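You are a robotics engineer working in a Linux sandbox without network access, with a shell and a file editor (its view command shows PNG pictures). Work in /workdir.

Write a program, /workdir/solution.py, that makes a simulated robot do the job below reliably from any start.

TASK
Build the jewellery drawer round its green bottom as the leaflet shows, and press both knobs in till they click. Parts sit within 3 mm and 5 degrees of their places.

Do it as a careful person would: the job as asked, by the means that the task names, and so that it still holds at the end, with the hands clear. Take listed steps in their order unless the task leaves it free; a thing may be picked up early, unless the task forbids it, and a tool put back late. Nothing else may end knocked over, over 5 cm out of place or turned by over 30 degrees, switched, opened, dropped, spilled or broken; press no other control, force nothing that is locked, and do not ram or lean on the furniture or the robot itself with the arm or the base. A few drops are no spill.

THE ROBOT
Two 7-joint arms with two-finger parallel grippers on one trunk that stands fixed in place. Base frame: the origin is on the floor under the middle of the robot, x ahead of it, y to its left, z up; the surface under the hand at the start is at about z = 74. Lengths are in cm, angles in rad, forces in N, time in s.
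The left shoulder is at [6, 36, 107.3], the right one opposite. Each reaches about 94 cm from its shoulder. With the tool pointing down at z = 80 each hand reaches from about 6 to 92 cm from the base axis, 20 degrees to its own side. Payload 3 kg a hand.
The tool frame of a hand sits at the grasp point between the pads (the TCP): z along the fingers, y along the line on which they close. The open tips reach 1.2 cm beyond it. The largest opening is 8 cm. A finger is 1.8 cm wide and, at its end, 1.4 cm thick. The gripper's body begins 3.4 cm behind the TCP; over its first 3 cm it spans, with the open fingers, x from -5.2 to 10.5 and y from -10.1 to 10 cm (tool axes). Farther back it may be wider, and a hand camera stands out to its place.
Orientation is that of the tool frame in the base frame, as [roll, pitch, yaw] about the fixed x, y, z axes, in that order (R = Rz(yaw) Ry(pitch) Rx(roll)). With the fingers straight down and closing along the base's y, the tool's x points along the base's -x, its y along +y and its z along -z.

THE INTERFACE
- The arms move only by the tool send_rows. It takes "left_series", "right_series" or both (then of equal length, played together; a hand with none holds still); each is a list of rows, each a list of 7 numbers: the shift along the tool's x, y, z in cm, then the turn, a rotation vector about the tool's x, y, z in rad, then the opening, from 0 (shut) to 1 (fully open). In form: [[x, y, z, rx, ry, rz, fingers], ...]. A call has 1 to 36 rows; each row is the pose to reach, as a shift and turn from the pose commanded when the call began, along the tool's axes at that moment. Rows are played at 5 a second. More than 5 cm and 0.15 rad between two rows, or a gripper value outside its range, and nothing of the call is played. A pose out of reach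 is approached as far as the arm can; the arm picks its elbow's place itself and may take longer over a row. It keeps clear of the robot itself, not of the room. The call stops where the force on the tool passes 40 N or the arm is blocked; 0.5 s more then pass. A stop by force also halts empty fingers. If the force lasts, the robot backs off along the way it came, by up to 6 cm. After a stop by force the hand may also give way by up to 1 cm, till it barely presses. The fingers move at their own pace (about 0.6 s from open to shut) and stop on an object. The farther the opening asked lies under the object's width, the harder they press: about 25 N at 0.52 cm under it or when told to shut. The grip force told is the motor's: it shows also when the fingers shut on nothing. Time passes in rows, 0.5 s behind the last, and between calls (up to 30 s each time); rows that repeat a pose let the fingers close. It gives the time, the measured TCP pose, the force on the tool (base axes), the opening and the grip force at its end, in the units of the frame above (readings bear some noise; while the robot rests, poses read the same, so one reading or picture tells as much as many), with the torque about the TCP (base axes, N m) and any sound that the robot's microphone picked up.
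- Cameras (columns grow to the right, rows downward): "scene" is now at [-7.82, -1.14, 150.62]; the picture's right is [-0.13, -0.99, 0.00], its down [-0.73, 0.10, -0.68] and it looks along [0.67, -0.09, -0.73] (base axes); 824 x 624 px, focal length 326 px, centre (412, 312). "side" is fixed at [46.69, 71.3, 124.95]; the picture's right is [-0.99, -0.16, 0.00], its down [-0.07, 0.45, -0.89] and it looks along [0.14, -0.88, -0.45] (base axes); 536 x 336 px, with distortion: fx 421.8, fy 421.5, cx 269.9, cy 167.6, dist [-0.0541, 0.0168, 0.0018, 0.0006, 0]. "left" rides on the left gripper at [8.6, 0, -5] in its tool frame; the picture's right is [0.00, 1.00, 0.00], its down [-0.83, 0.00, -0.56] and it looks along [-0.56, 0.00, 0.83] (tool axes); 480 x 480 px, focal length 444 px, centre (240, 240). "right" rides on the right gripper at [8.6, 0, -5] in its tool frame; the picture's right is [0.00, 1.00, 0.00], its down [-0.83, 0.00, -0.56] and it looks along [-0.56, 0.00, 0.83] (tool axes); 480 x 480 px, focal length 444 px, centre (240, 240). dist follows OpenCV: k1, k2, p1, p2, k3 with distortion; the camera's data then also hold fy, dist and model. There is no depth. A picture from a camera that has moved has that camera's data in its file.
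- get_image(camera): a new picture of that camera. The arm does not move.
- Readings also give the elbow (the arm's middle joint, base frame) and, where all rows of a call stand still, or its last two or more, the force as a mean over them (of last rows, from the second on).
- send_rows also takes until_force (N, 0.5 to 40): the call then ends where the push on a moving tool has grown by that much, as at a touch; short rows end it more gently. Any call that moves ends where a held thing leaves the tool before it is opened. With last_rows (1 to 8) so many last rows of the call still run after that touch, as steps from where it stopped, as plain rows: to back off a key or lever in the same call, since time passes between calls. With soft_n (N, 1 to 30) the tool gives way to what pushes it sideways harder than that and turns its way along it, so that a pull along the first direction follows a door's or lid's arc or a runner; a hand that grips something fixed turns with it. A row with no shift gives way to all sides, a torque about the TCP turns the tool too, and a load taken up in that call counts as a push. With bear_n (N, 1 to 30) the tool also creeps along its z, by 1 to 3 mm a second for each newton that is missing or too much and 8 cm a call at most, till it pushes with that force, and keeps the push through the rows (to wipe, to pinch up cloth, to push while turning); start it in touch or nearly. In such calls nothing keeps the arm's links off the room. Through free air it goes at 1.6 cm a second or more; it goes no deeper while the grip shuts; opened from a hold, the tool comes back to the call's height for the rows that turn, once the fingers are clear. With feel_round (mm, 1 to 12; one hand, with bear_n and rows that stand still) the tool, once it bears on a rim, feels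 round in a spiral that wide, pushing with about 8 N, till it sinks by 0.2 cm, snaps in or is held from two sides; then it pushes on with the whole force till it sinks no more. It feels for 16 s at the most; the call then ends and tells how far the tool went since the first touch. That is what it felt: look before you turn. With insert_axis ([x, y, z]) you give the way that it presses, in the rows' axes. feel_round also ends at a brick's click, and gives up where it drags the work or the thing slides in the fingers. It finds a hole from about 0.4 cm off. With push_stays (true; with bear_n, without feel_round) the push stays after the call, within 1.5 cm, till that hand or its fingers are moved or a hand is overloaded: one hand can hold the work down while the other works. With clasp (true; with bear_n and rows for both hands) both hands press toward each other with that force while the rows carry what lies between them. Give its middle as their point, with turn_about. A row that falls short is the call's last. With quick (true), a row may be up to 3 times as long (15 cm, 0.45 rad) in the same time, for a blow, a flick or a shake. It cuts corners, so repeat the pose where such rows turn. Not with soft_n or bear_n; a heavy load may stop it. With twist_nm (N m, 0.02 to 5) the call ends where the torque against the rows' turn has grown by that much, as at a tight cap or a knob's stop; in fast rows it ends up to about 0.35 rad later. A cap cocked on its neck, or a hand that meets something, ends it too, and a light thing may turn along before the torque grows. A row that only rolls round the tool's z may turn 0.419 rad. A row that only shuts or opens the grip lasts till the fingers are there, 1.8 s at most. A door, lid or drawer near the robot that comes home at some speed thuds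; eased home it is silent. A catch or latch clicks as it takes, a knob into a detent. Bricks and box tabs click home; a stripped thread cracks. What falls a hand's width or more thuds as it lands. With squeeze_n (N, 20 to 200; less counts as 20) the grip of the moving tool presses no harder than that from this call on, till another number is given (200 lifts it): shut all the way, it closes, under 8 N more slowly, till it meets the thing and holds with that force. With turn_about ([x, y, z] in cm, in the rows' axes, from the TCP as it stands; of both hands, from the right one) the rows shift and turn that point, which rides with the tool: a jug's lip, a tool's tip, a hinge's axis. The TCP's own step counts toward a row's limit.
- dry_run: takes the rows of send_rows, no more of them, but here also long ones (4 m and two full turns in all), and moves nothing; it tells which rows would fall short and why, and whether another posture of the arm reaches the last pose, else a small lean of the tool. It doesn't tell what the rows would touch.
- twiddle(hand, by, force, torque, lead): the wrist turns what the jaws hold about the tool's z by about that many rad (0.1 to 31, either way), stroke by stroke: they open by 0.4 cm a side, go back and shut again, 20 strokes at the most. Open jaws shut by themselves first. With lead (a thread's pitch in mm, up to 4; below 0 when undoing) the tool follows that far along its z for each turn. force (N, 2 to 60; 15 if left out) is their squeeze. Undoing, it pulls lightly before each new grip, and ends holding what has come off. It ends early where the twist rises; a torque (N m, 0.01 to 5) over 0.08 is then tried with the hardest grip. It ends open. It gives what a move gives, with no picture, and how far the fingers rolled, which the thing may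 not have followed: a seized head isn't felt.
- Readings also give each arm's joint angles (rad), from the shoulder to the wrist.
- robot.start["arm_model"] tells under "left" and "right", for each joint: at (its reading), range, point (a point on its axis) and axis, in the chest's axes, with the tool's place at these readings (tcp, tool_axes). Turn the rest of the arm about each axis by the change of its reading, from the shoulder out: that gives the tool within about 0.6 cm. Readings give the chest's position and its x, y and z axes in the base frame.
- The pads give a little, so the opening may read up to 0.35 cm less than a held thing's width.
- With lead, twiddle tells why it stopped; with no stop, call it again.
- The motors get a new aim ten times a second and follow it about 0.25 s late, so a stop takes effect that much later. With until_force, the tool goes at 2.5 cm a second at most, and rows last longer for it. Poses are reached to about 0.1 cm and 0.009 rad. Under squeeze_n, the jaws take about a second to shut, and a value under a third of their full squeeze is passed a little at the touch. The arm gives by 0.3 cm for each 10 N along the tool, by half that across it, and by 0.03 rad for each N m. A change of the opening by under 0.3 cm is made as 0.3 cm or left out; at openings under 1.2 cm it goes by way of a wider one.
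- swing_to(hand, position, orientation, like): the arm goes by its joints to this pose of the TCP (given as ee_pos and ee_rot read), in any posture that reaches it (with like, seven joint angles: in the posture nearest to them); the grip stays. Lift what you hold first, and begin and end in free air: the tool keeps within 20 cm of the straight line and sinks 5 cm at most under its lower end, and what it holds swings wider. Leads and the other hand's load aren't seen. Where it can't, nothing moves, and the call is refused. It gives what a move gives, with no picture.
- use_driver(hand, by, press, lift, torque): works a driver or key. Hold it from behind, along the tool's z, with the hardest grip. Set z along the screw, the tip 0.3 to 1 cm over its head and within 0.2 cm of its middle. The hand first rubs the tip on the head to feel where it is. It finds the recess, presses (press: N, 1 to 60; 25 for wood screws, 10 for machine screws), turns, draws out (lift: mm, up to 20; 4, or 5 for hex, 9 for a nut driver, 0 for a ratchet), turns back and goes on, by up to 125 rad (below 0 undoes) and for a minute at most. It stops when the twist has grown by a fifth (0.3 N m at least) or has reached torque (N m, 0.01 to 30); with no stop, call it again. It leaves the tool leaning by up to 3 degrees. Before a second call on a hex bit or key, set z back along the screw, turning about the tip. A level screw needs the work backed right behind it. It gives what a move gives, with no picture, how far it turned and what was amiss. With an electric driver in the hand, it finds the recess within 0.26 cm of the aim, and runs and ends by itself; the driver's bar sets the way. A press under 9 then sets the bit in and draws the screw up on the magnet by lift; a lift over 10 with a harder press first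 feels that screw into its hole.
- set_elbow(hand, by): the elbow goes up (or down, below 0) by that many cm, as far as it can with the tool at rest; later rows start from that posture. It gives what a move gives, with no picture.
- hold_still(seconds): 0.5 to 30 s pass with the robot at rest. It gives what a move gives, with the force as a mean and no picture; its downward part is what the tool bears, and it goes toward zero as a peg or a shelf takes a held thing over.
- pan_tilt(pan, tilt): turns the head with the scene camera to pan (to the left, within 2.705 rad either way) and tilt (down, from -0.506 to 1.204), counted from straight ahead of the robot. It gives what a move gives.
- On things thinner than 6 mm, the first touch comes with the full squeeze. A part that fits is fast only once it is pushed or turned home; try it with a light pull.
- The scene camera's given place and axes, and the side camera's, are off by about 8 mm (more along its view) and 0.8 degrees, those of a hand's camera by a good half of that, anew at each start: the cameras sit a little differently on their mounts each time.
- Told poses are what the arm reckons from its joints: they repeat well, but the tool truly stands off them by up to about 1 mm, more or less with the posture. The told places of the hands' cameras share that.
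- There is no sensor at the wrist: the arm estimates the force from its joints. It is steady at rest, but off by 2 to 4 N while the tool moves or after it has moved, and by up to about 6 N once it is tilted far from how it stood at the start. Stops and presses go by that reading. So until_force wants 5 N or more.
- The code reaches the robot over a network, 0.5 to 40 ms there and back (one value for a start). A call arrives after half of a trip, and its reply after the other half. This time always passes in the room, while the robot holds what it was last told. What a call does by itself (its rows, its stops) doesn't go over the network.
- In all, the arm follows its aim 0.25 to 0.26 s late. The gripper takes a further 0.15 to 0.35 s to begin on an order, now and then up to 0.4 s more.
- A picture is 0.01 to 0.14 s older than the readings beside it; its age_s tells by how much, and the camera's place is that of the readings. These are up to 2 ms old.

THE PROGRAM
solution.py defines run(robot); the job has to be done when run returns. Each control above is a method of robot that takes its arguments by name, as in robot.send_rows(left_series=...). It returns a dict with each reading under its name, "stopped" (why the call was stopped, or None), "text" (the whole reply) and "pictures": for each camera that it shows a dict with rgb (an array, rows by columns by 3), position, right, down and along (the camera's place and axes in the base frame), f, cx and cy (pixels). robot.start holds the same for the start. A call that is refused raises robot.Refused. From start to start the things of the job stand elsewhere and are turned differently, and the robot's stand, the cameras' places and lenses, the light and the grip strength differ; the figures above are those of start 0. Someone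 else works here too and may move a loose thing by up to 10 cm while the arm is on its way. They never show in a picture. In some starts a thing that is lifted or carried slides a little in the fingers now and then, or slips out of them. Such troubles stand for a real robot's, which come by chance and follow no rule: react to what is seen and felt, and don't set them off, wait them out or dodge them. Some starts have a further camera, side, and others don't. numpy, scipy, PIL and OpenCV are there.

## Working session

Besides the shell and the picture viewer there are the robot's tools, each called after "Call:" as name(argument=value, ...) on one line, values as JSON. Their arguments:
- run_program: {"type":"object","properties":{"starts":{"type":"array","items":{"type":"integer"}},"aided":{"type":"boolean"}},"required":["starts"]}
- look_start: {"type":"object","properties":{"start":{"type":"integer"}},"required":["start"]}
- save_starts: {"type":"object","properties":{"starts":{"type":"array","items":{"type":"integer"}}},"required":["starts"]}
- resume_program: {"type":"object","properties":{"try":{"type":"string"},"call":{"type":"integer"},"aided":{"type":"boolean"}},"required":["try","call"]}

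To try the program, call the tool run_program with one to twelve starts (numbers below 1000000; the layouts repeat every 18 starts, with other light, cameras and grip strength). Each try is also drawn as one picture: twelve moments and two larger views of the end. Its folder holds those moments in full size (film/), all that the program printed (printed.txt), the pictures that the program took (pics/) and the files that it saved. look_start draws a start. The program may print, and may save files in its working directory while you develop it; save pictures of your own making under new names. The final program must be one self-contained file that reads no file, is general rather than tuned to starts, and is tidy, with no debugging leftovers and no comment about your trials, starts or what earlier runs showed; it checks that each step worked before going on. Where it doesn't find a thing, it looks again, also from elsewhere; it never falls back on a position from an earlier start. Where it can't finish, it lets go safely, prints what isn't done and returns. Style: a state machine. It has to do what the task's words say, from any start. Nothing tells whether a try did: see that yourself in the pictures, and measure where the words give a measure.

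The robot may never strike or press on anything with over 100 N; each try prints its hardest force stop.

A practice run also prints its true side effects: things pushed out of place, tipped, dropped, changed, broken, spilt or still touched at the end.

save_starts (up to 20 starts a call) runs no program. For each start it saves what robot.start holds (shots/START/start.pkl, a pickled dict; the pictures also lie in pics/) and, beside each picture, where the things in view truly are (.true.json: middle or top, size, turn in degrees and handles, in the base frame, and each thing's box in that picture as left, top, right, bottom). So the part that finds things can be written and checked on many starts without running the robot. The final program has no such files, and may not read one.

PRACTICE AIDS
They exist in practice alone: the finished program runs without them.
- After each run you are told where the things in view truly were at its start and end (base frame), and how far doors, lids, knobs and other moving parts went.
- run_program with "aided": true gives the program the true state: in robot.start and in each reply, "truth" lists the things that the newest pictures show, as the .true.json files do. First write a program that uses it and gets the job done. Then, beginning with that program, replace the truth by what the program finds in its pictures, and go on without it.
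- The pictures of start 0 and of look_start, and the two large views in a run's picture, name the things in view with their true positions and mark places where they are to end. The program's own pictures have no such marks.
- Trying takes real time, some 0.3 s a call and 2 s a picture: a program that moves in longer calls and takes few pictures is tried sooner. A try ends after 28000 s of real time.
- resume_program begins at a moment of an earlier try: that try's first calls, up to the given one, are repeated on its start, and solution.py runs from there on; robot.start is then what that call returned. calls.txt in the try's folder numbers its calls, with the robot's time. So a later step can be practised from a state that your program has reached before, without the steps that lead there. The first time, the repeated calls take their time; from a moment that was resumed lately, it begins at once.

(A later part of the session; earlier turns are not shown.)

```bash
cd /workdir && sed -n 401,724p dev/p5_job.py; cat dev/hook.py
```

```text
                return State.CHECK
            scene = self.others(bottom)
            touches = ((plan_touch([point], 3.0, way, yaw_of(bottom.pose), self.arms, scene), way, pose)
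                       for point, way, pose in plan_strokes(bottom, self.site, scene))
            touch, way, pose = next((option for option in touches if option[0]), (None, None, None))
            if not touch:
                break
            arm, tool = touch
            self.use(arm)
            self.travel(shift(z=1.2) @ tool, 3.0)
            if not arm.feel(shift(z=-0.6) @ tool, force=6):
                raise Lost(bottom, "is not under the fingers")
            arm.move(shift(z=-0.35) @ arm.aim, stride=0.2)
            turn = wrap(yaw_of(pose) - yaw_of(bottom.pose))
            arm.move(nudged(arm.aim, np.r_[way, turn * Z], arm.aim[:3, 3]), stride=0.4)
            arm.go(shift(z=1.5) @ arm.aim, stride=0.4)
            bottom.pose = pose
        self.site = None
        raise Trouble("the bottom does not get to its site")

    def pick(self):
        """Goes in on a thing by the hand's camera and grips it."""
        thing, grip, seat = self.move.thing, self.move.grip, self.move.seat
        arm, planned = self.use(self.move.arm), thing.middle
        self.travel(grip.on(thing) @ shift(z=-9))
        first = arm.look()
        self.track(thing, [first], 0.25)
        if norm(thing.middle - planned) > 0.5:
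            return State.PLAN
        arm.opening = grip.opening
        arm.go(grip.on(thing) @ shift(z=-3.2), stride=1.2, dwell=3)
        self.track(thing, [first, arm.look()], 0.08)
        tool = grip.on(thing)
        arm.settle(tool @ shift(z=-2.2), np.zeros((1, 3)), 0.09)
        if arm.feel(tool, force=8, stride=0.3) and apart(arm.pose, tool)[0] > 0.25:
            arm.go(arm.aim @ shift(z=-3), stride=1)
            raise Lost(thing, "is not free for the fingers")
        arm.grip(0, squeeze_n=25 if thing.shape.colour == "red" else 60)
        if not -0.4 < arm.gap - grip.width < 0.25:
            gap = arm.gap
            arm.grip(grip.opening)
            raise Lost(thing, f"is not in the fingers, which have shut to {gap:.1f} cm")
        giver, origin = self.arms[1], thing.pose
        if giver.load:
            origin = None
            giver.grip(8)
            giver.go(giver.aim @ shift(z=-8), giver.rest)
        arm.load = Load(thing, grip, origin, arm.look(), self.scene)
        arm.go(shift(z=1.2) @ arm.aim, stride=0.3, dwell=0)
        return State.HOLD_OUT if seat.offer else State.APPROACH if seat.anchors else State.SET_DOWN

    def hold_out(self):
        """Holds a board upright in the air."""
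        arm, load = self.arm, self.arm.load
        self.travel(self.move.seat.locate() @ inverse(load.pose))
        if load.watch(arm.look(), self.scene):
            self.travel(self.move.seat.locate() @ inverse(load.pose))
        load.thing.pose, load.thing.steady = arm.pose @ load.pose, False
        return State.PLAN

    def set_down(self):
        """Lowers the held thing onto a free spot till it touches; a board that has swung is pressed level."""
        arm, load, seat = self.arm, self.arm.load, self.move.seat
        load.watch(arm.look(), self.scene)
        tool, corners = seat.locate() @ inverse(load.first), load.thing.shape.corners
        sag = carry(tool @ load.first, corners)[:, 2].min() - carry(tool @ load.pose, corners)[:, 2].min()
        self.travel(shift(z=seat.entry + max(sag, 0)) @ tool)
        if arm.feel(shift(z=-0.4) @ tool, force=6) and load.size > 10 and arm.pose[2, 3] > tool[2, 3] + 0.2:
            arm.feel(shift(z=-0.3) @ tool, force=14)
        if arm.pose[2, 3] > tool[2, 3] + 0.9:
            raise Trouble(f"something is in the way of the {load.thing.kind}")
        return State.LET_GO

    # -- states: fitting a part

    def seat_tool(self, height):
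        """The tool's pose with the held thing at a height over its seat, on its way in."""
        step, load, place = self.move.seat.step, self.arm.load, self.move.seat.locate()
        aside = self.NUDGES[self.move.attempt] + (read_off(step.dodge, height) if step else np.zeros(2))
        ahead, down = read_off(step.dip, height) if step else (0, 0)
        far = unit((place @ self.move.grip.tool)[:3, 0] * [-1, -1, 0])
        offset = height * Z + self.bottom.pose[:3, :2] @ aside + ahead * far
        return nudged(place, np.r_[offset, 2 * down / load.size * np.cross(Z, far)], place[:3, 3]) @ inverse(load.pose)

    def height(self):
        """How far the held thing is over its seat."""
        return (self.arm.pose @ self.arm.load.pose - self.move.seat.locate())[2, 3]

    def sight_in(self):
        """Measures the held thing, and the seat's anchors in a new picture and the first."""
        load, anchors = self.arm.load, self.move.seat.anchors
        views = self.move.views = self.move.views[:1] + [self.arm.look()]
        load.watch(views[-1], self.scene)
        for view in views:
            view.load = Thing(load.thing.kind, view.tool @ load.pose)
        fit = Fit(anchors, views, resting(0.12, 0.004, 0.07), self.others(load.thing)).ground()
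        if fit.support < 0.3:
            fit.undo()
            raise Trouble(f"the place for the {load.thing.kind} is not where it was")

    def approach(self):
        """Carries the part over its seat and looks at both."""
        self.travel(self.seat_tool(self.move.seat.entry + 5))
        self.move.views = []
        self.sight_in()
        return State.ALIGN

    def align(self):
        """Looks again from close by and brings the part exactly over its seat."""
        arm, seat = self.arm, self.move.seat
        arm.go(self.seat_tool(seat.entry + 0.9), stride=0.8, dwell=2)
        self.sight_in()
        if hand_room(self.seat_tool(seat.release), arm.gap, self.others(self.move.thing)) < -0.5:
            raise Trouble(f"the {self.move.thing.kind} sits too far askew in the fingers")
        arm.settle(self.seat_tool(seat.entry + 0.4), carry(arm.load.pose, self.move.thing.shape.bounds.corners))
        return State.LOWER

    def lower(self):
        """Lowers the part by feel, watching that it does not swing in the fingers; if it is caught, it is lifted again."""
        arm, move, seat = self.arm, self.move, self.move.seat
        arm.clicks, last, swung = 0, seat.release or -0.4, False
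        heights = np.linspace(seat.entry + 0.4, last, 2 + int((seat.entry - last) / 0.9))
        for upper, height in zip(heights, heights[1:]):
            arm.trim()
            touched = arm.feel(*map(self.seat_tool, np.linspace(upper, height, 2 + int((upper - height) / 0.18))[1:]))
            if arm.load.size > 10 or (seat.step and (touched or height == last)):
                swung = arm.load.watch(arm.look(), self.scene) and self.askew() > 0.2
            if touched or swung:
                break
        if seat.step and not swung and not seat.release and move.thing.kind != "knob":
            self.push_down(seat.step)
        if not swung and self.height() < seat.release + 0.45:
            return State.SNAP_IN if seat.step and move.thing.kind == "knob" else State.LET_GO
        print(f"the {move.thing.kind} is caught {self.height():.2f} cm over its seat")
        arm.go(shift(z=seat.entry + 0.7 - self.height()) @ arm.aim, stride=0.4, dwell=0)
        if move.attempt + 1 == len(self.NUDGES):
            raise Trouble(f"the {move.thing.kind} does not go in")
        move.attempt += 1
        return State.ALIGN

    def askew(self):
        """How far the held thing's ends or edges lie off their places, apart from its height."""
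        corners = carry(self.arm.load.pose, self.move.thing.shape.bounds.corners)
        return norm(carry(self.arm.pose, corners) - carry(self.seat_tool(self.height()), corners)).max()

    def push_down(self, step):
        """Seats a board that stands a little high: off the bottom's rim if it may rest on that, else by a push."""
        arm, outward = self.arm, self.bottom.pose[:3, :2] @ step.outward
        if 0.1 < self.height() < 1.2:
            arm.feel(self.seat_tool(-0.9), force=14, stride=0.1)
        if 0.3 < self.height() < 0.8 and outward.any():
            arm.move(pose_of(0.3 * outward) @ arm.aim, stride=0.1)
            arm.feel(pose_of(0.3 * outward) @ self.seat_tool(-0.6), force=10, stride=0.1)
            arm.feel(self.seat_tool(self.height()), force=8, stride=0.1)

    def snap_in(self):
        """Presses the held knob in till it clicks."""
        arm = self.arm
        for force in (20, 30):
            if not arm.clicks:
                arm.feel(shift(z=-2) @ arm.aim, force=force, stride=0.1)
        if arm.clicks:
            self.clicked.add(self.move.seat.step.name)
        return State.LET_GO

    def let_go(self):
        """Opens the fingers and lifts the hand clear."""
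        arm, thing, seat = self.arm, self.move.thing, self.move.seat
        thing.pose, thing.steady = seat.locate() @ seat.rests, True
        if seat.step:
            self.build_in(seat.step, thing)
        arm.grip(arm.gap + (0.55 if seat.anchors else 1.0))
        arm.go(shift(z=max(2.5, TABLE + 6.6 - arm.aim[2, 3])) @ arm.aim, stride=0.6, dwell=0)
        if not seat.step:
            if not seat.anchors and thing not in self.missing:
                self.track(thing, self.views_of(thing.middle, 20 + 0.55 * thing.shape.size.max(), 2), 0.3)
            return State.PLAN
        self.doubtful = seat.step
        return State.PRESS_HOME if thing.kind == "pull" or (thing.kind == "knob" and not arm.clicks) else State.CHECK

    def press_home(self):
        """Presses a part down with the shut fingertips, and feels how high it stands."""
        step = self.doubtful
        part, pose = self.built[step.name], guided_pose(step, self.built)
        size, force = part.shape.size, {"pull": 20, "knob": 30, "roll": 7, "pillow": 7}.get(step.kind, 14)
        along = np.eye(3)[size[:2].argmax()] * size[:2].max()
        self.proud[step.name] = 0.0
        for share in (-0.3, 0.3) if norm(along) > 6 else (0,):
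            top = share * along + part.shape.high[2] * Z
            points = carry(pose, [top + [u, v, 0] for u, v in ((0, 0), (0, 0.4), (0, -0.4), (0.4, 0), (-0.4, 0))])
            touch = plan_touch(points, 0.0, np.zeros(3), yaw_of(pose), self.arms, self.others(part))
            if touch:
                arm, tool = touch
                self.use(arm).grip(0, squeeze_n=20)
                self.travel(shift(z=max(step.entry, 2) + 0.6) @ tool, 0.0)
                arm.clicks = 0
                arm.feel(shift(z=-0.6) @ tool, force=6)
                if force > 7:
                    arm.feel(shift(z=-2) @ arm.aim, force=force, stride=0.1)
                self.proud[step.name] = max(self.proud[step.name], arm.pose[2, 3] - tool[2, 3])
                if arm.clicks:
                    self.clicked.add(step.name)
                arm.go(shift(z=2) @ arm.aim, stride=0.5, dwell=0)
        return State.CHECK

    # -- states: checking

    def check(self):
        """Looks at the drawer; presses down a part that stands high, and takes out one that is not in its place."""
        views = self.views_of(self.bottom.middle + 2 * Z, 27, 2)
        for reach in (0.2, 1.0):
            whole = Fit(list(self.built.values()), views, resting(reach, 0.06 * reach, 0.08), self.scene)
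            if whole.support > 0.35:
                break
            whole.undo()
        else:
            raise Lost(self.bottom, "is not where it was")
        if "end" not in self.built:
            Fit([self.bottom], views, resting(0.12, 0.008, 1e-4), self.scene)
        flaws = [(step, self.flaw(step, views)) for step in STEPS if step.name in self.built]
        whole.ground()
        for step, flaw in reversed(flaws):
            if not flaw:
                self.approved.add(step.name)
                continue
            print(f"the {step.name} {flaw}")
            self.approved.discard(step.name)
            if flaw == "stands high" and step.name not in self.proud:
                self.doubtful = step
                return State.PRESS_HOME
            if not any(mate[0] == step.name for later in STEPS if later.name in self.built for mate in later.mates):
                self.take_out(step)
        return State.PLAN

    def flaw(self, step, views):
        """Measures a built-in part, and tells what is wrong with it, if anything."""
        part, scene = self.built[step.name], self.others(self.built[step.name])
        size = part.shape.size.max()
        if step.kind.endswith("divider") and "front cover" in self.built:
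            return None
        if step.name in self.approved and "end" in self.built:
            glance = Fit([replace(part)], views, resting(0.04, 0.05 / size, 0.03), scene)
            if glance.support > 0.25 or glance.count < 60:
                return None
        seated = Fit([part], views, resting(0.12, 0.15 / size, 1e-4), scene)
        probe = replace(part, steady=False)
        free = refit(probe, views, scene, 0.25)
        rise = (probe.corners - part.corners)[:, 2].max()
        off = inverse(guided_pose(step, self.built)) @ drawer_frame(step.name, part, self.bottom.pose) @ PLACES[step.name]  # DEV
        LOG.write(f"  FLAW {step.name}: off {off[:3, 3].round(2)} turned {yaw_of(off):.3f} support {seated.support:.2f} free {free.support:.2f} rise {rise:.2f} proud {self.proud.get(step.name)}\n")  # DEV
        if step.name in self.clicked:
            return None
        if step.kind == "knob" and step.name not in self.proud:
            return "stands high"
        if free.support > seated.support + 0.12 and rise > 0.25 and self.proud.get(step.name, 1) > 0.3:
            return "stands high"
        if seated.support < 0.25:
            return "is not in its place"
        if misfit(step, part, self.built) > 1:
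            return "sits askew"
        return None

    def take_out(self, step):
        """Counts a part as loose again; it is looked for and then fitted anew."""
        part = self.built.pop(step.name)
        self.loose.append(part)
        self.missing.append(part)
        self.proud.pop(step.name, None)
        self.troubles[step.name] += 1

    # -- states: trouble and the end

    def recover(self, state, trouble):
        """Tells the state that follows a trouble."""
        print(f"{state.value}: {trouble}")
        self.troubles[self.task] += 1
        count = self.troubles[self.task]
        if isinstance(trouble, Lost) and trouble.thing not in self.missing:
            self.missing.append(trouble.thing)
        if state in (State.PICK, State.HOLD_OUT, State.APPROACH, State.ALIGN, State.LOWER):
            self.move.thing.failures.append((self.move.arm, self.move.grip))
        self.pending = [State.CHECK] + [State.REVIEW] * (count % 2 == 0) if self.built else []
        if state in (State.FINISH, State.RELEASE) and count > self.TROUBLES:
            return State.DONE
        if self.holder:
            return State.RELEASE if state is State.PUT_BACK or count > self.TROUBLES else State.PUT_BACK
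        if count > self.TROUBLES:
            return State.FINISH
        return State.PLAN if self.built else State.SURVEY

    def put_back(self):
        """Chooses where the held thing is set down after a trouble: where it came from, or on a free spot."""
        arm = self.use(self.holder)
        load, origin = arm.load, arm.load.origin
        arm.load.origin, load.thing.pose = None, arm.pose @ load.pose
        if origin is not None:
            self.move = Move(load.thing, arm, load.grip, Seat(lambda: origin))
        else:
            self.move = next(self.moves_aside(load.thing, [arm], grips=[replace(load.grip, skew=None)]), None)
        return State.SET_DOWN if self.move else State.RELEASE

    def release(self):
        """Lets the held thing straight down till it touches, and opens the fingers."""
        arm = self.use(self.holder)
        load = arm.load
        arm.feel(shift(z=TABLE - arm.aim[2, 3]) @ arm.aim, force=6, stride=0.4)
        load.thing.pose = arm.pose @ load.pose
        arm.grip(arm.gap + 1.5)
        arm.move(shift(z=7) @ arm.aim, stride=0.6)
        raise Lost(load.thing, "has been let go")

    def finish(self):
        """Takes both hands clear."""
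        if self.holder:
            return State.PUT_BACK
        for arm in self.arms:
            arm.move(shift(z=max(TABLE + 14 - arm.aim[2, 3], 0)) @ arm.aim, stride=1.5)
        for arm in list(self.arms):
            self.travel(self.use(arm).rest)
        return State.DONE


def run(robot):
    Job(robot).run()

# ---- dev hook
import pickle, base64, time as _time, re as _re, traceback, builtins
np.set_printoptions(precision=3, suppress=True, linewidth=170)
class Logged:
    def __init__(s, r): s.r = r; s.start = r.start; s.Refused = r.Refused; s.n = RESUME['n'] if RESUME else 0; s.truth = {}; s.clock = 0
    def __getattr__(s, name):
        f = getattr(s.r, name)
        def call(**k):
            try: out = f(**k)
            except s.Refused as e: LOG.write('  REFUSED %s %s\n' % (name, e)); raise
            s.n += 1; s.clock = out.get('clock', s.clock)
            if name == 'get_image': s.truth = out.get('truth') or []
            elif name == 'dry_run':
                if 'short' in out['text']: LOG.write('  #%d dry %s\n' % (s.n, out['text'][:200].replace('\n', ' ')))
            else:
                h = 'left' if 'left_series' in k or k.get('hand') == 'left' else 'right'
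                rows = k.get(h + '_series', []); q = out.get(h + '_joint angles', [0] * 7)
                snd = ' '.join(l[:90] for l in out['text'].split('\n') if _re.search('heard|out of reach', l))
                LOG.write('  #%d t%.0f %s n%d %s p%s F%s gap%.2f %s %s%s\n' % (s.n, s.clock, h[0], len(rows), ' '.join('%s=%s' % (a[:5], b) for a, b in k.items() if 'series' not in a),
                    np.round(out.get(h + '_ee_pos', 0), 2), np.round(out.get(h + '_ft_force', 0), 0), out.get(h + '_finger_gap', 0), _re.sub(r' \(\w+ hand\)', '', (out['stopped'] or '').replace('the force on the tool changed by as much as was asked', 'TOUCH').split('; the commanded')[0]), snd, ' FLIP %s' % q if abs(q[2]) > 1.1 else '')); LOG.flush()
            return out
        return call
LOG = open('log.txt', 'w'); ROB = [None]
def print(*a):
    t = '[%d t%.0f] ' % (ROB[0].n, ROB[0].clock) + ' '.join(map(str, a)); LOG.write(t + '\n')
    if _re.search('Not done|is built', t): builtins.print(t)
_fit = Fit.__init__; FITS = []; STATE = ['']
def _dump_things(ts): return [(t.kind, t.pose, [h.corners for h in t.shape.solids] if t.kind in ('rack', 'hand') else None, t.steady) for t in ts]
def _load_things(ds): return [Thing(k, p, None if c is None else Shape([Hull(h) for h in c]), st) for k, p, c, st in ds]
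_view = View.__init__
def _v(s, picture, arm):
    _view(s, picture, arm); s.n = ROB[0].n
    VIEWS[s.n] = dict(tool=s.tool, told=s.told, gap=arm.gap, hand=arm.name, f=s.focal, cx=picture['cx'], cy=picture['cy'], truth=ROB[0].truth, correction=arm.correction, mat=arm.mat, state=STATE[0])
    cv2.imwrite('v%04d.jpg' % s.n, s.rgb[..., ::-1], [cv2.IMWRITE_JPEG_QUALITY, 98, cv2.IMWRITE_JPEG_SAMPLING_FACTOR, cv2.IMWRITE_JPEG_SAMPLING_FACTOR_444])
View.__init__ = _v; VIEWS = {}
def _f(s, things, views, spread, scene=()):
    _fit(s, things, views, spread, scene)
    if STATE[0] in ('survey', 'search'): return
    d = s.step
    LOG.write('  fit%d %s %s sup %.2f/%.2f n %d %s %s\n' % (len(FITS), things[0].kind if len(things) < 2 else len(things), [v.n for v in views][:3], s.support, s.weakest, s.count, d[:3].round(2), d[3:].round(3)))
    FITS.append(dict(things=_dump_things(things), start=s.start, views=[v.n for v in views], spread=spread, loads=[_dump_things([v.load]) if v.load is not v.fingers else None for v in views],
                     scene=_dump_things([t for t in scene if t not in things]), state=STATE[0]))
Fit.__init__ = _f
def snapshot(J, state):
    return pickle.loads(pickle.dumps(dict(n=ROB[0].n, state=state, fixed=_dump_things(J.fixed), loose=_dump_things(J.loose), built=dict(zip(J.built, _dump_things(J.built.values()))), mat=J.mat.corners,
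                missing=[J.loose.index(t) if t in J.loose else -1 for t in J.missing], pending=[p.value for p in J.pending],
                plain={k: v for k, v in vars(J).items() if k in ('site', 'clicked', 'approved', 'proud', 'overviews')},
                arms=[{k: v for k, v in vars(a).items() if k not in ('robot', 'load')} for a in J.arms])))
def restore(robot, d):
    J = Job.__new__(Job); A = Arm.__init__
    Arm.__init__ = lambda s, r, n: None
    J.__init__(robot); Arm.__init__ = A
    for a, v in zip(J.arms, d['arms']): vars(a).update(v); a.robot = robot; a.load = None; a.joints = robot.start[a.name + '_joint angles']
    J.fixed, J.loose = _load_things(d['fixed']), _load_things(d['loose']); J.built = dict(zip(d['built'], _load_things(d['built'].values())))
    J.mat = Hull(d['mat']); vars(J).update(d['plain']); J.missing = [J.loose[i] if i >= 0 else J.bottom for i in d['missing']]; J.pending = [State(p) for p in d['pending']]
    return J
HOOKS = []
def run(robot):
    robot = ROB[0] = Logged(robot); SN = {}
    J = restore(robot, RESUME) if RESUME else Job(robot)
    def wrap_state(name):
        f = getattr(Job, name)
        def g(s):
            STATE[0] = name; m = J.move
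            LOG.write('== %s #%d %s\n' % (name, robot.n, (m.thing.kind, m.arm.name, m.seat.step and m.seat.step.name, 'lean %.2f' % np.arccos(-m.grip.on(m.thing)[2, 2].clip(-1, 1)), 'width %.1f open %.1f' % (m.grip.width, m.grip.opening), '' if m.grip.square else 'skew') if name == 'pick' else ''))
            if name in ('plan', 'search', 'check') and not J.holder:
                SN[robot.n] = snapshot(J, name)
                if STOP and name == 'plan' and J.step and J.step.name == STOP: return State.DONE
            try:
                for h in HOOKS:
                    r = h(J, name)
                    if r: return r
                return f(s)
            except Trouble: raise
            except Exception: print(traceback.format_exc()); raise
        setattr(Job, name, g)
    for st in State:
        if st is not State.DONE: wrap_state(st.value)
    try: J.run(State(RESUME['state']) if RESUME else State.SURVEY)
    finally:
        pickle.dump(dict(views=VIEWS, fits=FITS, snaps=SN), open('debug.pkl', 'wb')); print('calls', robot.n, 'cpu %.0f' % _time.process_time()); LOG.close()
```

```bash
cd /workdir && cat dev/p3_arm.py
```

```text
# ------------------------------------------------------------------------------------------- arms

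class Load:
    """A thing in the fingers. pose is its pose in the tool frame; seen is the same as pictures have it."""

    PIVOT = (0, 0, 0.4)

    def __init__(self, thing, grip, origin, view, scene):
        self.thing, self.grip, self.origin, self.width = thing, grip, origin, view.arm.gap
        self.size = thing.shape.size.max()
        off = inverse(view.tool) @ thing.pose @ grip.tool
        thing.pose = view.tool @ pose_of(off[:3, 3] * [1, 0, 1], turn_of(off) * Y) @ inverse(grip.tool)
        fit = Fit([thing], [view], freedom((0.08, 0.04, 0.05), (0.002, 0.003, 0.002), view.tool), scene)
        if thing.steady and grip.square:
            fit.ground()
        self.pose = self.first = self.seen = inverse(view.tool) @ thing.pose
        for _ in range(2):
            self.seen, fit = self.measure(view, scene, self.seen, 0.08, 0.08, 0.1 / self.size)
        self.support, self.count = fit.support, fit.count

    def measure(self, view, scene, start, sideways, down, swing):
        """Fits the thing with the freedom that it has: it can slide between the pads and swing about their middle."""
        probe = Thing(self.thing.kind, view.tool @ start)
        spread = freedom((sideways, 0.015, down), (0.002, swing, 0.002), view.tool)
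        spread[:3] += np.cross(spread[3:].T, probe.middle - carry(view.tool, self.PIVOT)).T
        fit = Fit([probe], [view], spread, [other for other in scene if other is not self.thing])
        return inverse(view.tool) @ probe.pose, fit

    def watch(self, view, scene):
        """Follows the thing if it has slid or swung in the fingers; tells whether it has."""
        still = self.measure(view, scene, self.seen, 0.02, 0.02, 0.003)[1]
        self.count = max(self.count, still.count)
        if still.support > 0.93 * self.support and still.weakest > 0.3:
            return False
        swings = np.linspace(-0.6, 0.6, 13) if self.size > 3 else ()
        starts = [(nudged(self.seen, np.r_[0, 0, 0, swing * Y], self.PIVOT), 0.03, 0.03, 0.025) for swing in swings]
        far = min(0.4, 0.08 * self.size)
        starts += [(self.seen, 0.25 * far, 0.75 * far, 0.15 / self.size), (self.seen, far, far, 0.05)]
        options = []
        for start in starts:
            seen, fit = self.measure(view, scene, *start)
            if fit.weakest > 0.25 and fit.count > 0.5 * self.count and fit.pixels_from(view.tool @ self.seen) > 6:
                gain = fit.support - still.support + 0.5 * (fit.weakest - still.weakest)
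                options.append((gain - 0.04 * (start[1] > 0.03), seen))
        gain, seen = max(options, key=lambda option: option[0], default=(0, None))
        if gain < 0.125:
            return False
        slide = norm(carry(seen, self.thing.shape.corners) - carry(self.seen, self.thing.shape.corners)).max()
        print(f"the {self.thing.kind} has moved {slide:.2f} cm in the fingers")
        self.pose, self.seen = seen @ inverse(self.seen) @ self.pose, seen
        return True


class Arm:
    """One arm with its gripper and its camera."""

    FLANGE, WRIST_OFFSET, SPAN = 20.68, 8.8, 71.9
    ROLL_RANGE = 2.65

    def __init__(self, robot, name):
        self.robot, self.name = robot, name
        self.side = 1 if name == "left" else -1
        self.shoulder = np.array([6.0, 36.0 * self.side, 107.3])
        self.rest = shift(52, 50 * self.side, 106) @ DOWN
        self.clicks, self.load = 0, None
        self.read(robot.start)
        self.aim, self.opening = self.pose, min(self.gap, 8.0)
        self.mount = inverse(self.pose) @ told_pose(robot.start["pictures"][name])
        self.correction = np.eye(4)
        self.mat = np.log([87, 116, 117])

    def read(self, reply):
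        turn = Rotation.from_euler("xyz", reply[self.name + "_ee_rot"]).as_rotvec()
        self.pose = pose_of(reply[self.name + "_ee_pos"], turn)
        self.gap = reply[self.name + "_finger_gap"]
        self.joints, self.stop = reply[self.name + "_joint angles"], reply.get("stopped")
        self.clicks += bool(re.search("heard:.*(snap|click)", reply.get("text", "")))

    def look(self):
        return View(self.robot.get_image(camera=self.name)["pictures"][self.name], self)

    def hand(self):
        """The hand as an obstacle."""
        return Thing("hand", self.pose, Shape(make_fingers(self.gap) + PALM + WRIST))

    def aiming(self, target, distance, yaw=0.0, slant=0.0):
        """The tool pose at which the camera looks at a point, slanting ahead from straight down."""
        camera = (pose_of(target) @ spin(Z, yaw) @ spin(Y, np.pi - slant) @ spin(Z, np.pi / 2)
                  @ shift(z=-distance))
        return camera @ inverse(self.mount)

    def bearings(self, pose):
        """The tool's turn about the vertical, unwound to suit the wrist; its lean; the wrist's roll."""
        rotation = Rotation.from_matrix((pose @ DOWN)[:3, :3])
        _, _, z, w = rotation.as_quat()
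        wrist = carry(pose, [0, 0, -self.FLANGE]) - self.shoulder
        middle = np.arctan2(wrist[1], wrist[0]) - self.side * np.pi / 4
        roll = wrap(2 * np.arctan2(z, w) - middle)
        lean = (Rotation.from_rotvec(-(middle + roll) * Z) * rotation).as_rotvec()
        return middle + roll, lean, roll

    def slack(self, pose):
        """How far within the arm's reach a pose lies; below zero it is out of reach."""
        wrist = carry(inverse(pose), self.shoulder) + [0, 0, self.FLANGE]
        stretch = np.hypot(norm(wrist[:2]) - self.WRIST_OFFSET, wrist[2])
        roll = self.bearings(pose)[2]
        return min(self.SPAN - 1.2 - stretch, stretch - 26, 20 * (self.ROLL_RANGE - abs(roll)))

    def between(self, start, goal, stride=4.0, turn=0.12):
        """Evenly spaced poses after start up to goal."""
        (yaw0, lean0, _), (yaw1, lean1, _) = self.bearings(start), self.bearings(goal)
        if apart(start, goal)[1] < 0.3:
            yaw1 = yaw0 + wrap(yaw1 - yaw0)
        way = goal[:3, 3] - start[:3, 3]
        angle = np.hypot(yaw1 - yaw0, norm(lean1 - lean0))
        count = int(np.ceil(max(norm(way) / stride, angle / turn, 1) - 1e-6))
        return [pose_of(start[:3, 3] + t * way, (yaw0 + t * (yaw1 - yaw0)) * Z)
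                @ pose_of(turn=lean0 + t * (lean1 - lean0)) @ DOWN
                for t in np.arange(1, count + 1) / count]

    def rows(self, poses):
        """The rows that lead through poses, with the turns kept continuous past half a turn."""
        rows, last = [], np.zeros(3)
        for step in inverse(self.aim) @ poses:
            turn = turn_of(step)
            last = min(turn, turn - 2 * np.pi * unit(turn), key=lambda option: norm(option - last))
            rows.append([*step[:3, 3], *last, self.opening / 8])
        return {self.name + "_series": np.array(rows).tolist()}

    def reaches(self, other, *goals):
        """Whether the robot's dry run gets to the goals in turn, once the other arm is out of the way."""
        away = [other.aim] if other.load else other.between(other.aim, other.rest, 25, 0.6)
        poses, keys = [self.aim] * len(away), set()
        for goal in goals:
            poses += self.between(poses[-1], goal, 25, 0.6)
            keys.add(len(poses))
        try:
            reply = self.robot.dry_run(**self.rows(poses), **other.rows(away + away[-1:] * (len(poses) - len(away))))
        except self.robot.Refused:
            return True
        short = re.search(self.name + r" hand would fall short: row ([\d, ]+)", reply["text"])
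        return not short or not keys & set(map(int, re.findall(r"\d+", short[1])))

    def play(self, poses, **options):
        """Runs through the poses; tells whether the arm got to the last without a stop."""
        for first in range(0, len(poses), 36):
            chunk = poses[first:first + 36]
            reply = self.robot.send_rows(**self.rows(chunk), **options)
            self.read(reply)
            short = "out of reach" in reply["text"]
            self.aim = self.pose if self.stop or short else chunk[-1]
            if self.load and (self.gap < 0.5 * self.load.width or "left the tool" in (self.stop or "")):
                load, self.load = self.load, None
                load.thing.pose = self.pose @ load.pose
                raise Lost(load.thing, "has slipped out of the fingers")
            distance, angle = apart(self.pose, chunk[-1])
            if self.stop or (short and (distance > 0.3 or angle > 0.03)):
                return False
        return True

    def move(self, *goals, stride=4.0, dwell=1, **options):
        poses, start = [], self.aim
        for goal in goals:
            poses += self.between(start, goal, stride, min(0.12, 0.05 * stride + 0.01))
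            start = goal
        return self.play(poses + [start] * dwell, **options)

    def go(self, *goals, **options):
        """A move through free air, which must not be cut short."""
        if not self.move(*goals, **options):
            raise Trouble(f"the {self.name} arm did not get there: {self.stop or 'out of reach'}")

    def untwist(self):
        """Swings the arm into its plain posture, at its place of rest."""
        angles = Rotation.from_matrix(self.rest[:3, :3]).as_euler("xyz")
        plain = [0.3 * self.side, -0.1, 0.0, 2.3, 0.0, 1.0, 0.3 * self.side]
        self.read(self.robot.swing_to(hand=self.name, position=self.rest[:3, 3].tolist(),
                                      orientation=angles.tolist(), like=plain))
        self.aim = self.pose if self.stop else self.rest

    def feel(self, *goals, force=7, stride=0.2):
        """A slow move that ends at a touch; tells whether there was one."""
        return not self.move(*goals, stride=stride, until_force=force)

    def trim(self):
        """Lets the next move make up for half of the present error, other than in height."""
        error = self.pose @ inverse(self.aim)
        step = np.r_[(self.pose[:3, 3] - self.aim[:3, 3]) * [1, 1, 0], turn_of(error)]
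        self.aim = nudged(self.aim, 0.55 * step, self.aim[:3, 3])

    def settle(self, goal, points, within=0.045):
        """Goes to a pose and corrects till the points (tool frame) are level with their places."""
        self.go(goal, stride=0.6)
        for _ in range(4):
            if norm((carry(self.pose, points) - carry(goal, points))[:, :2]).max() < within:
                break
            self.trim()
            self.go(goal)

    def grip(self, opening, **options):
        self.load, self.opening = None, float(np.clip(opening, 0, 8))
        self.play([self.aim] * 6, **options)


def told_pose(picture):
    axes = np.array([picture["right"], picture["down"], picture["along"]]).T
    return pose_of(picture["position"], Rotation.from_matrix(axes).as_rotvec())
```

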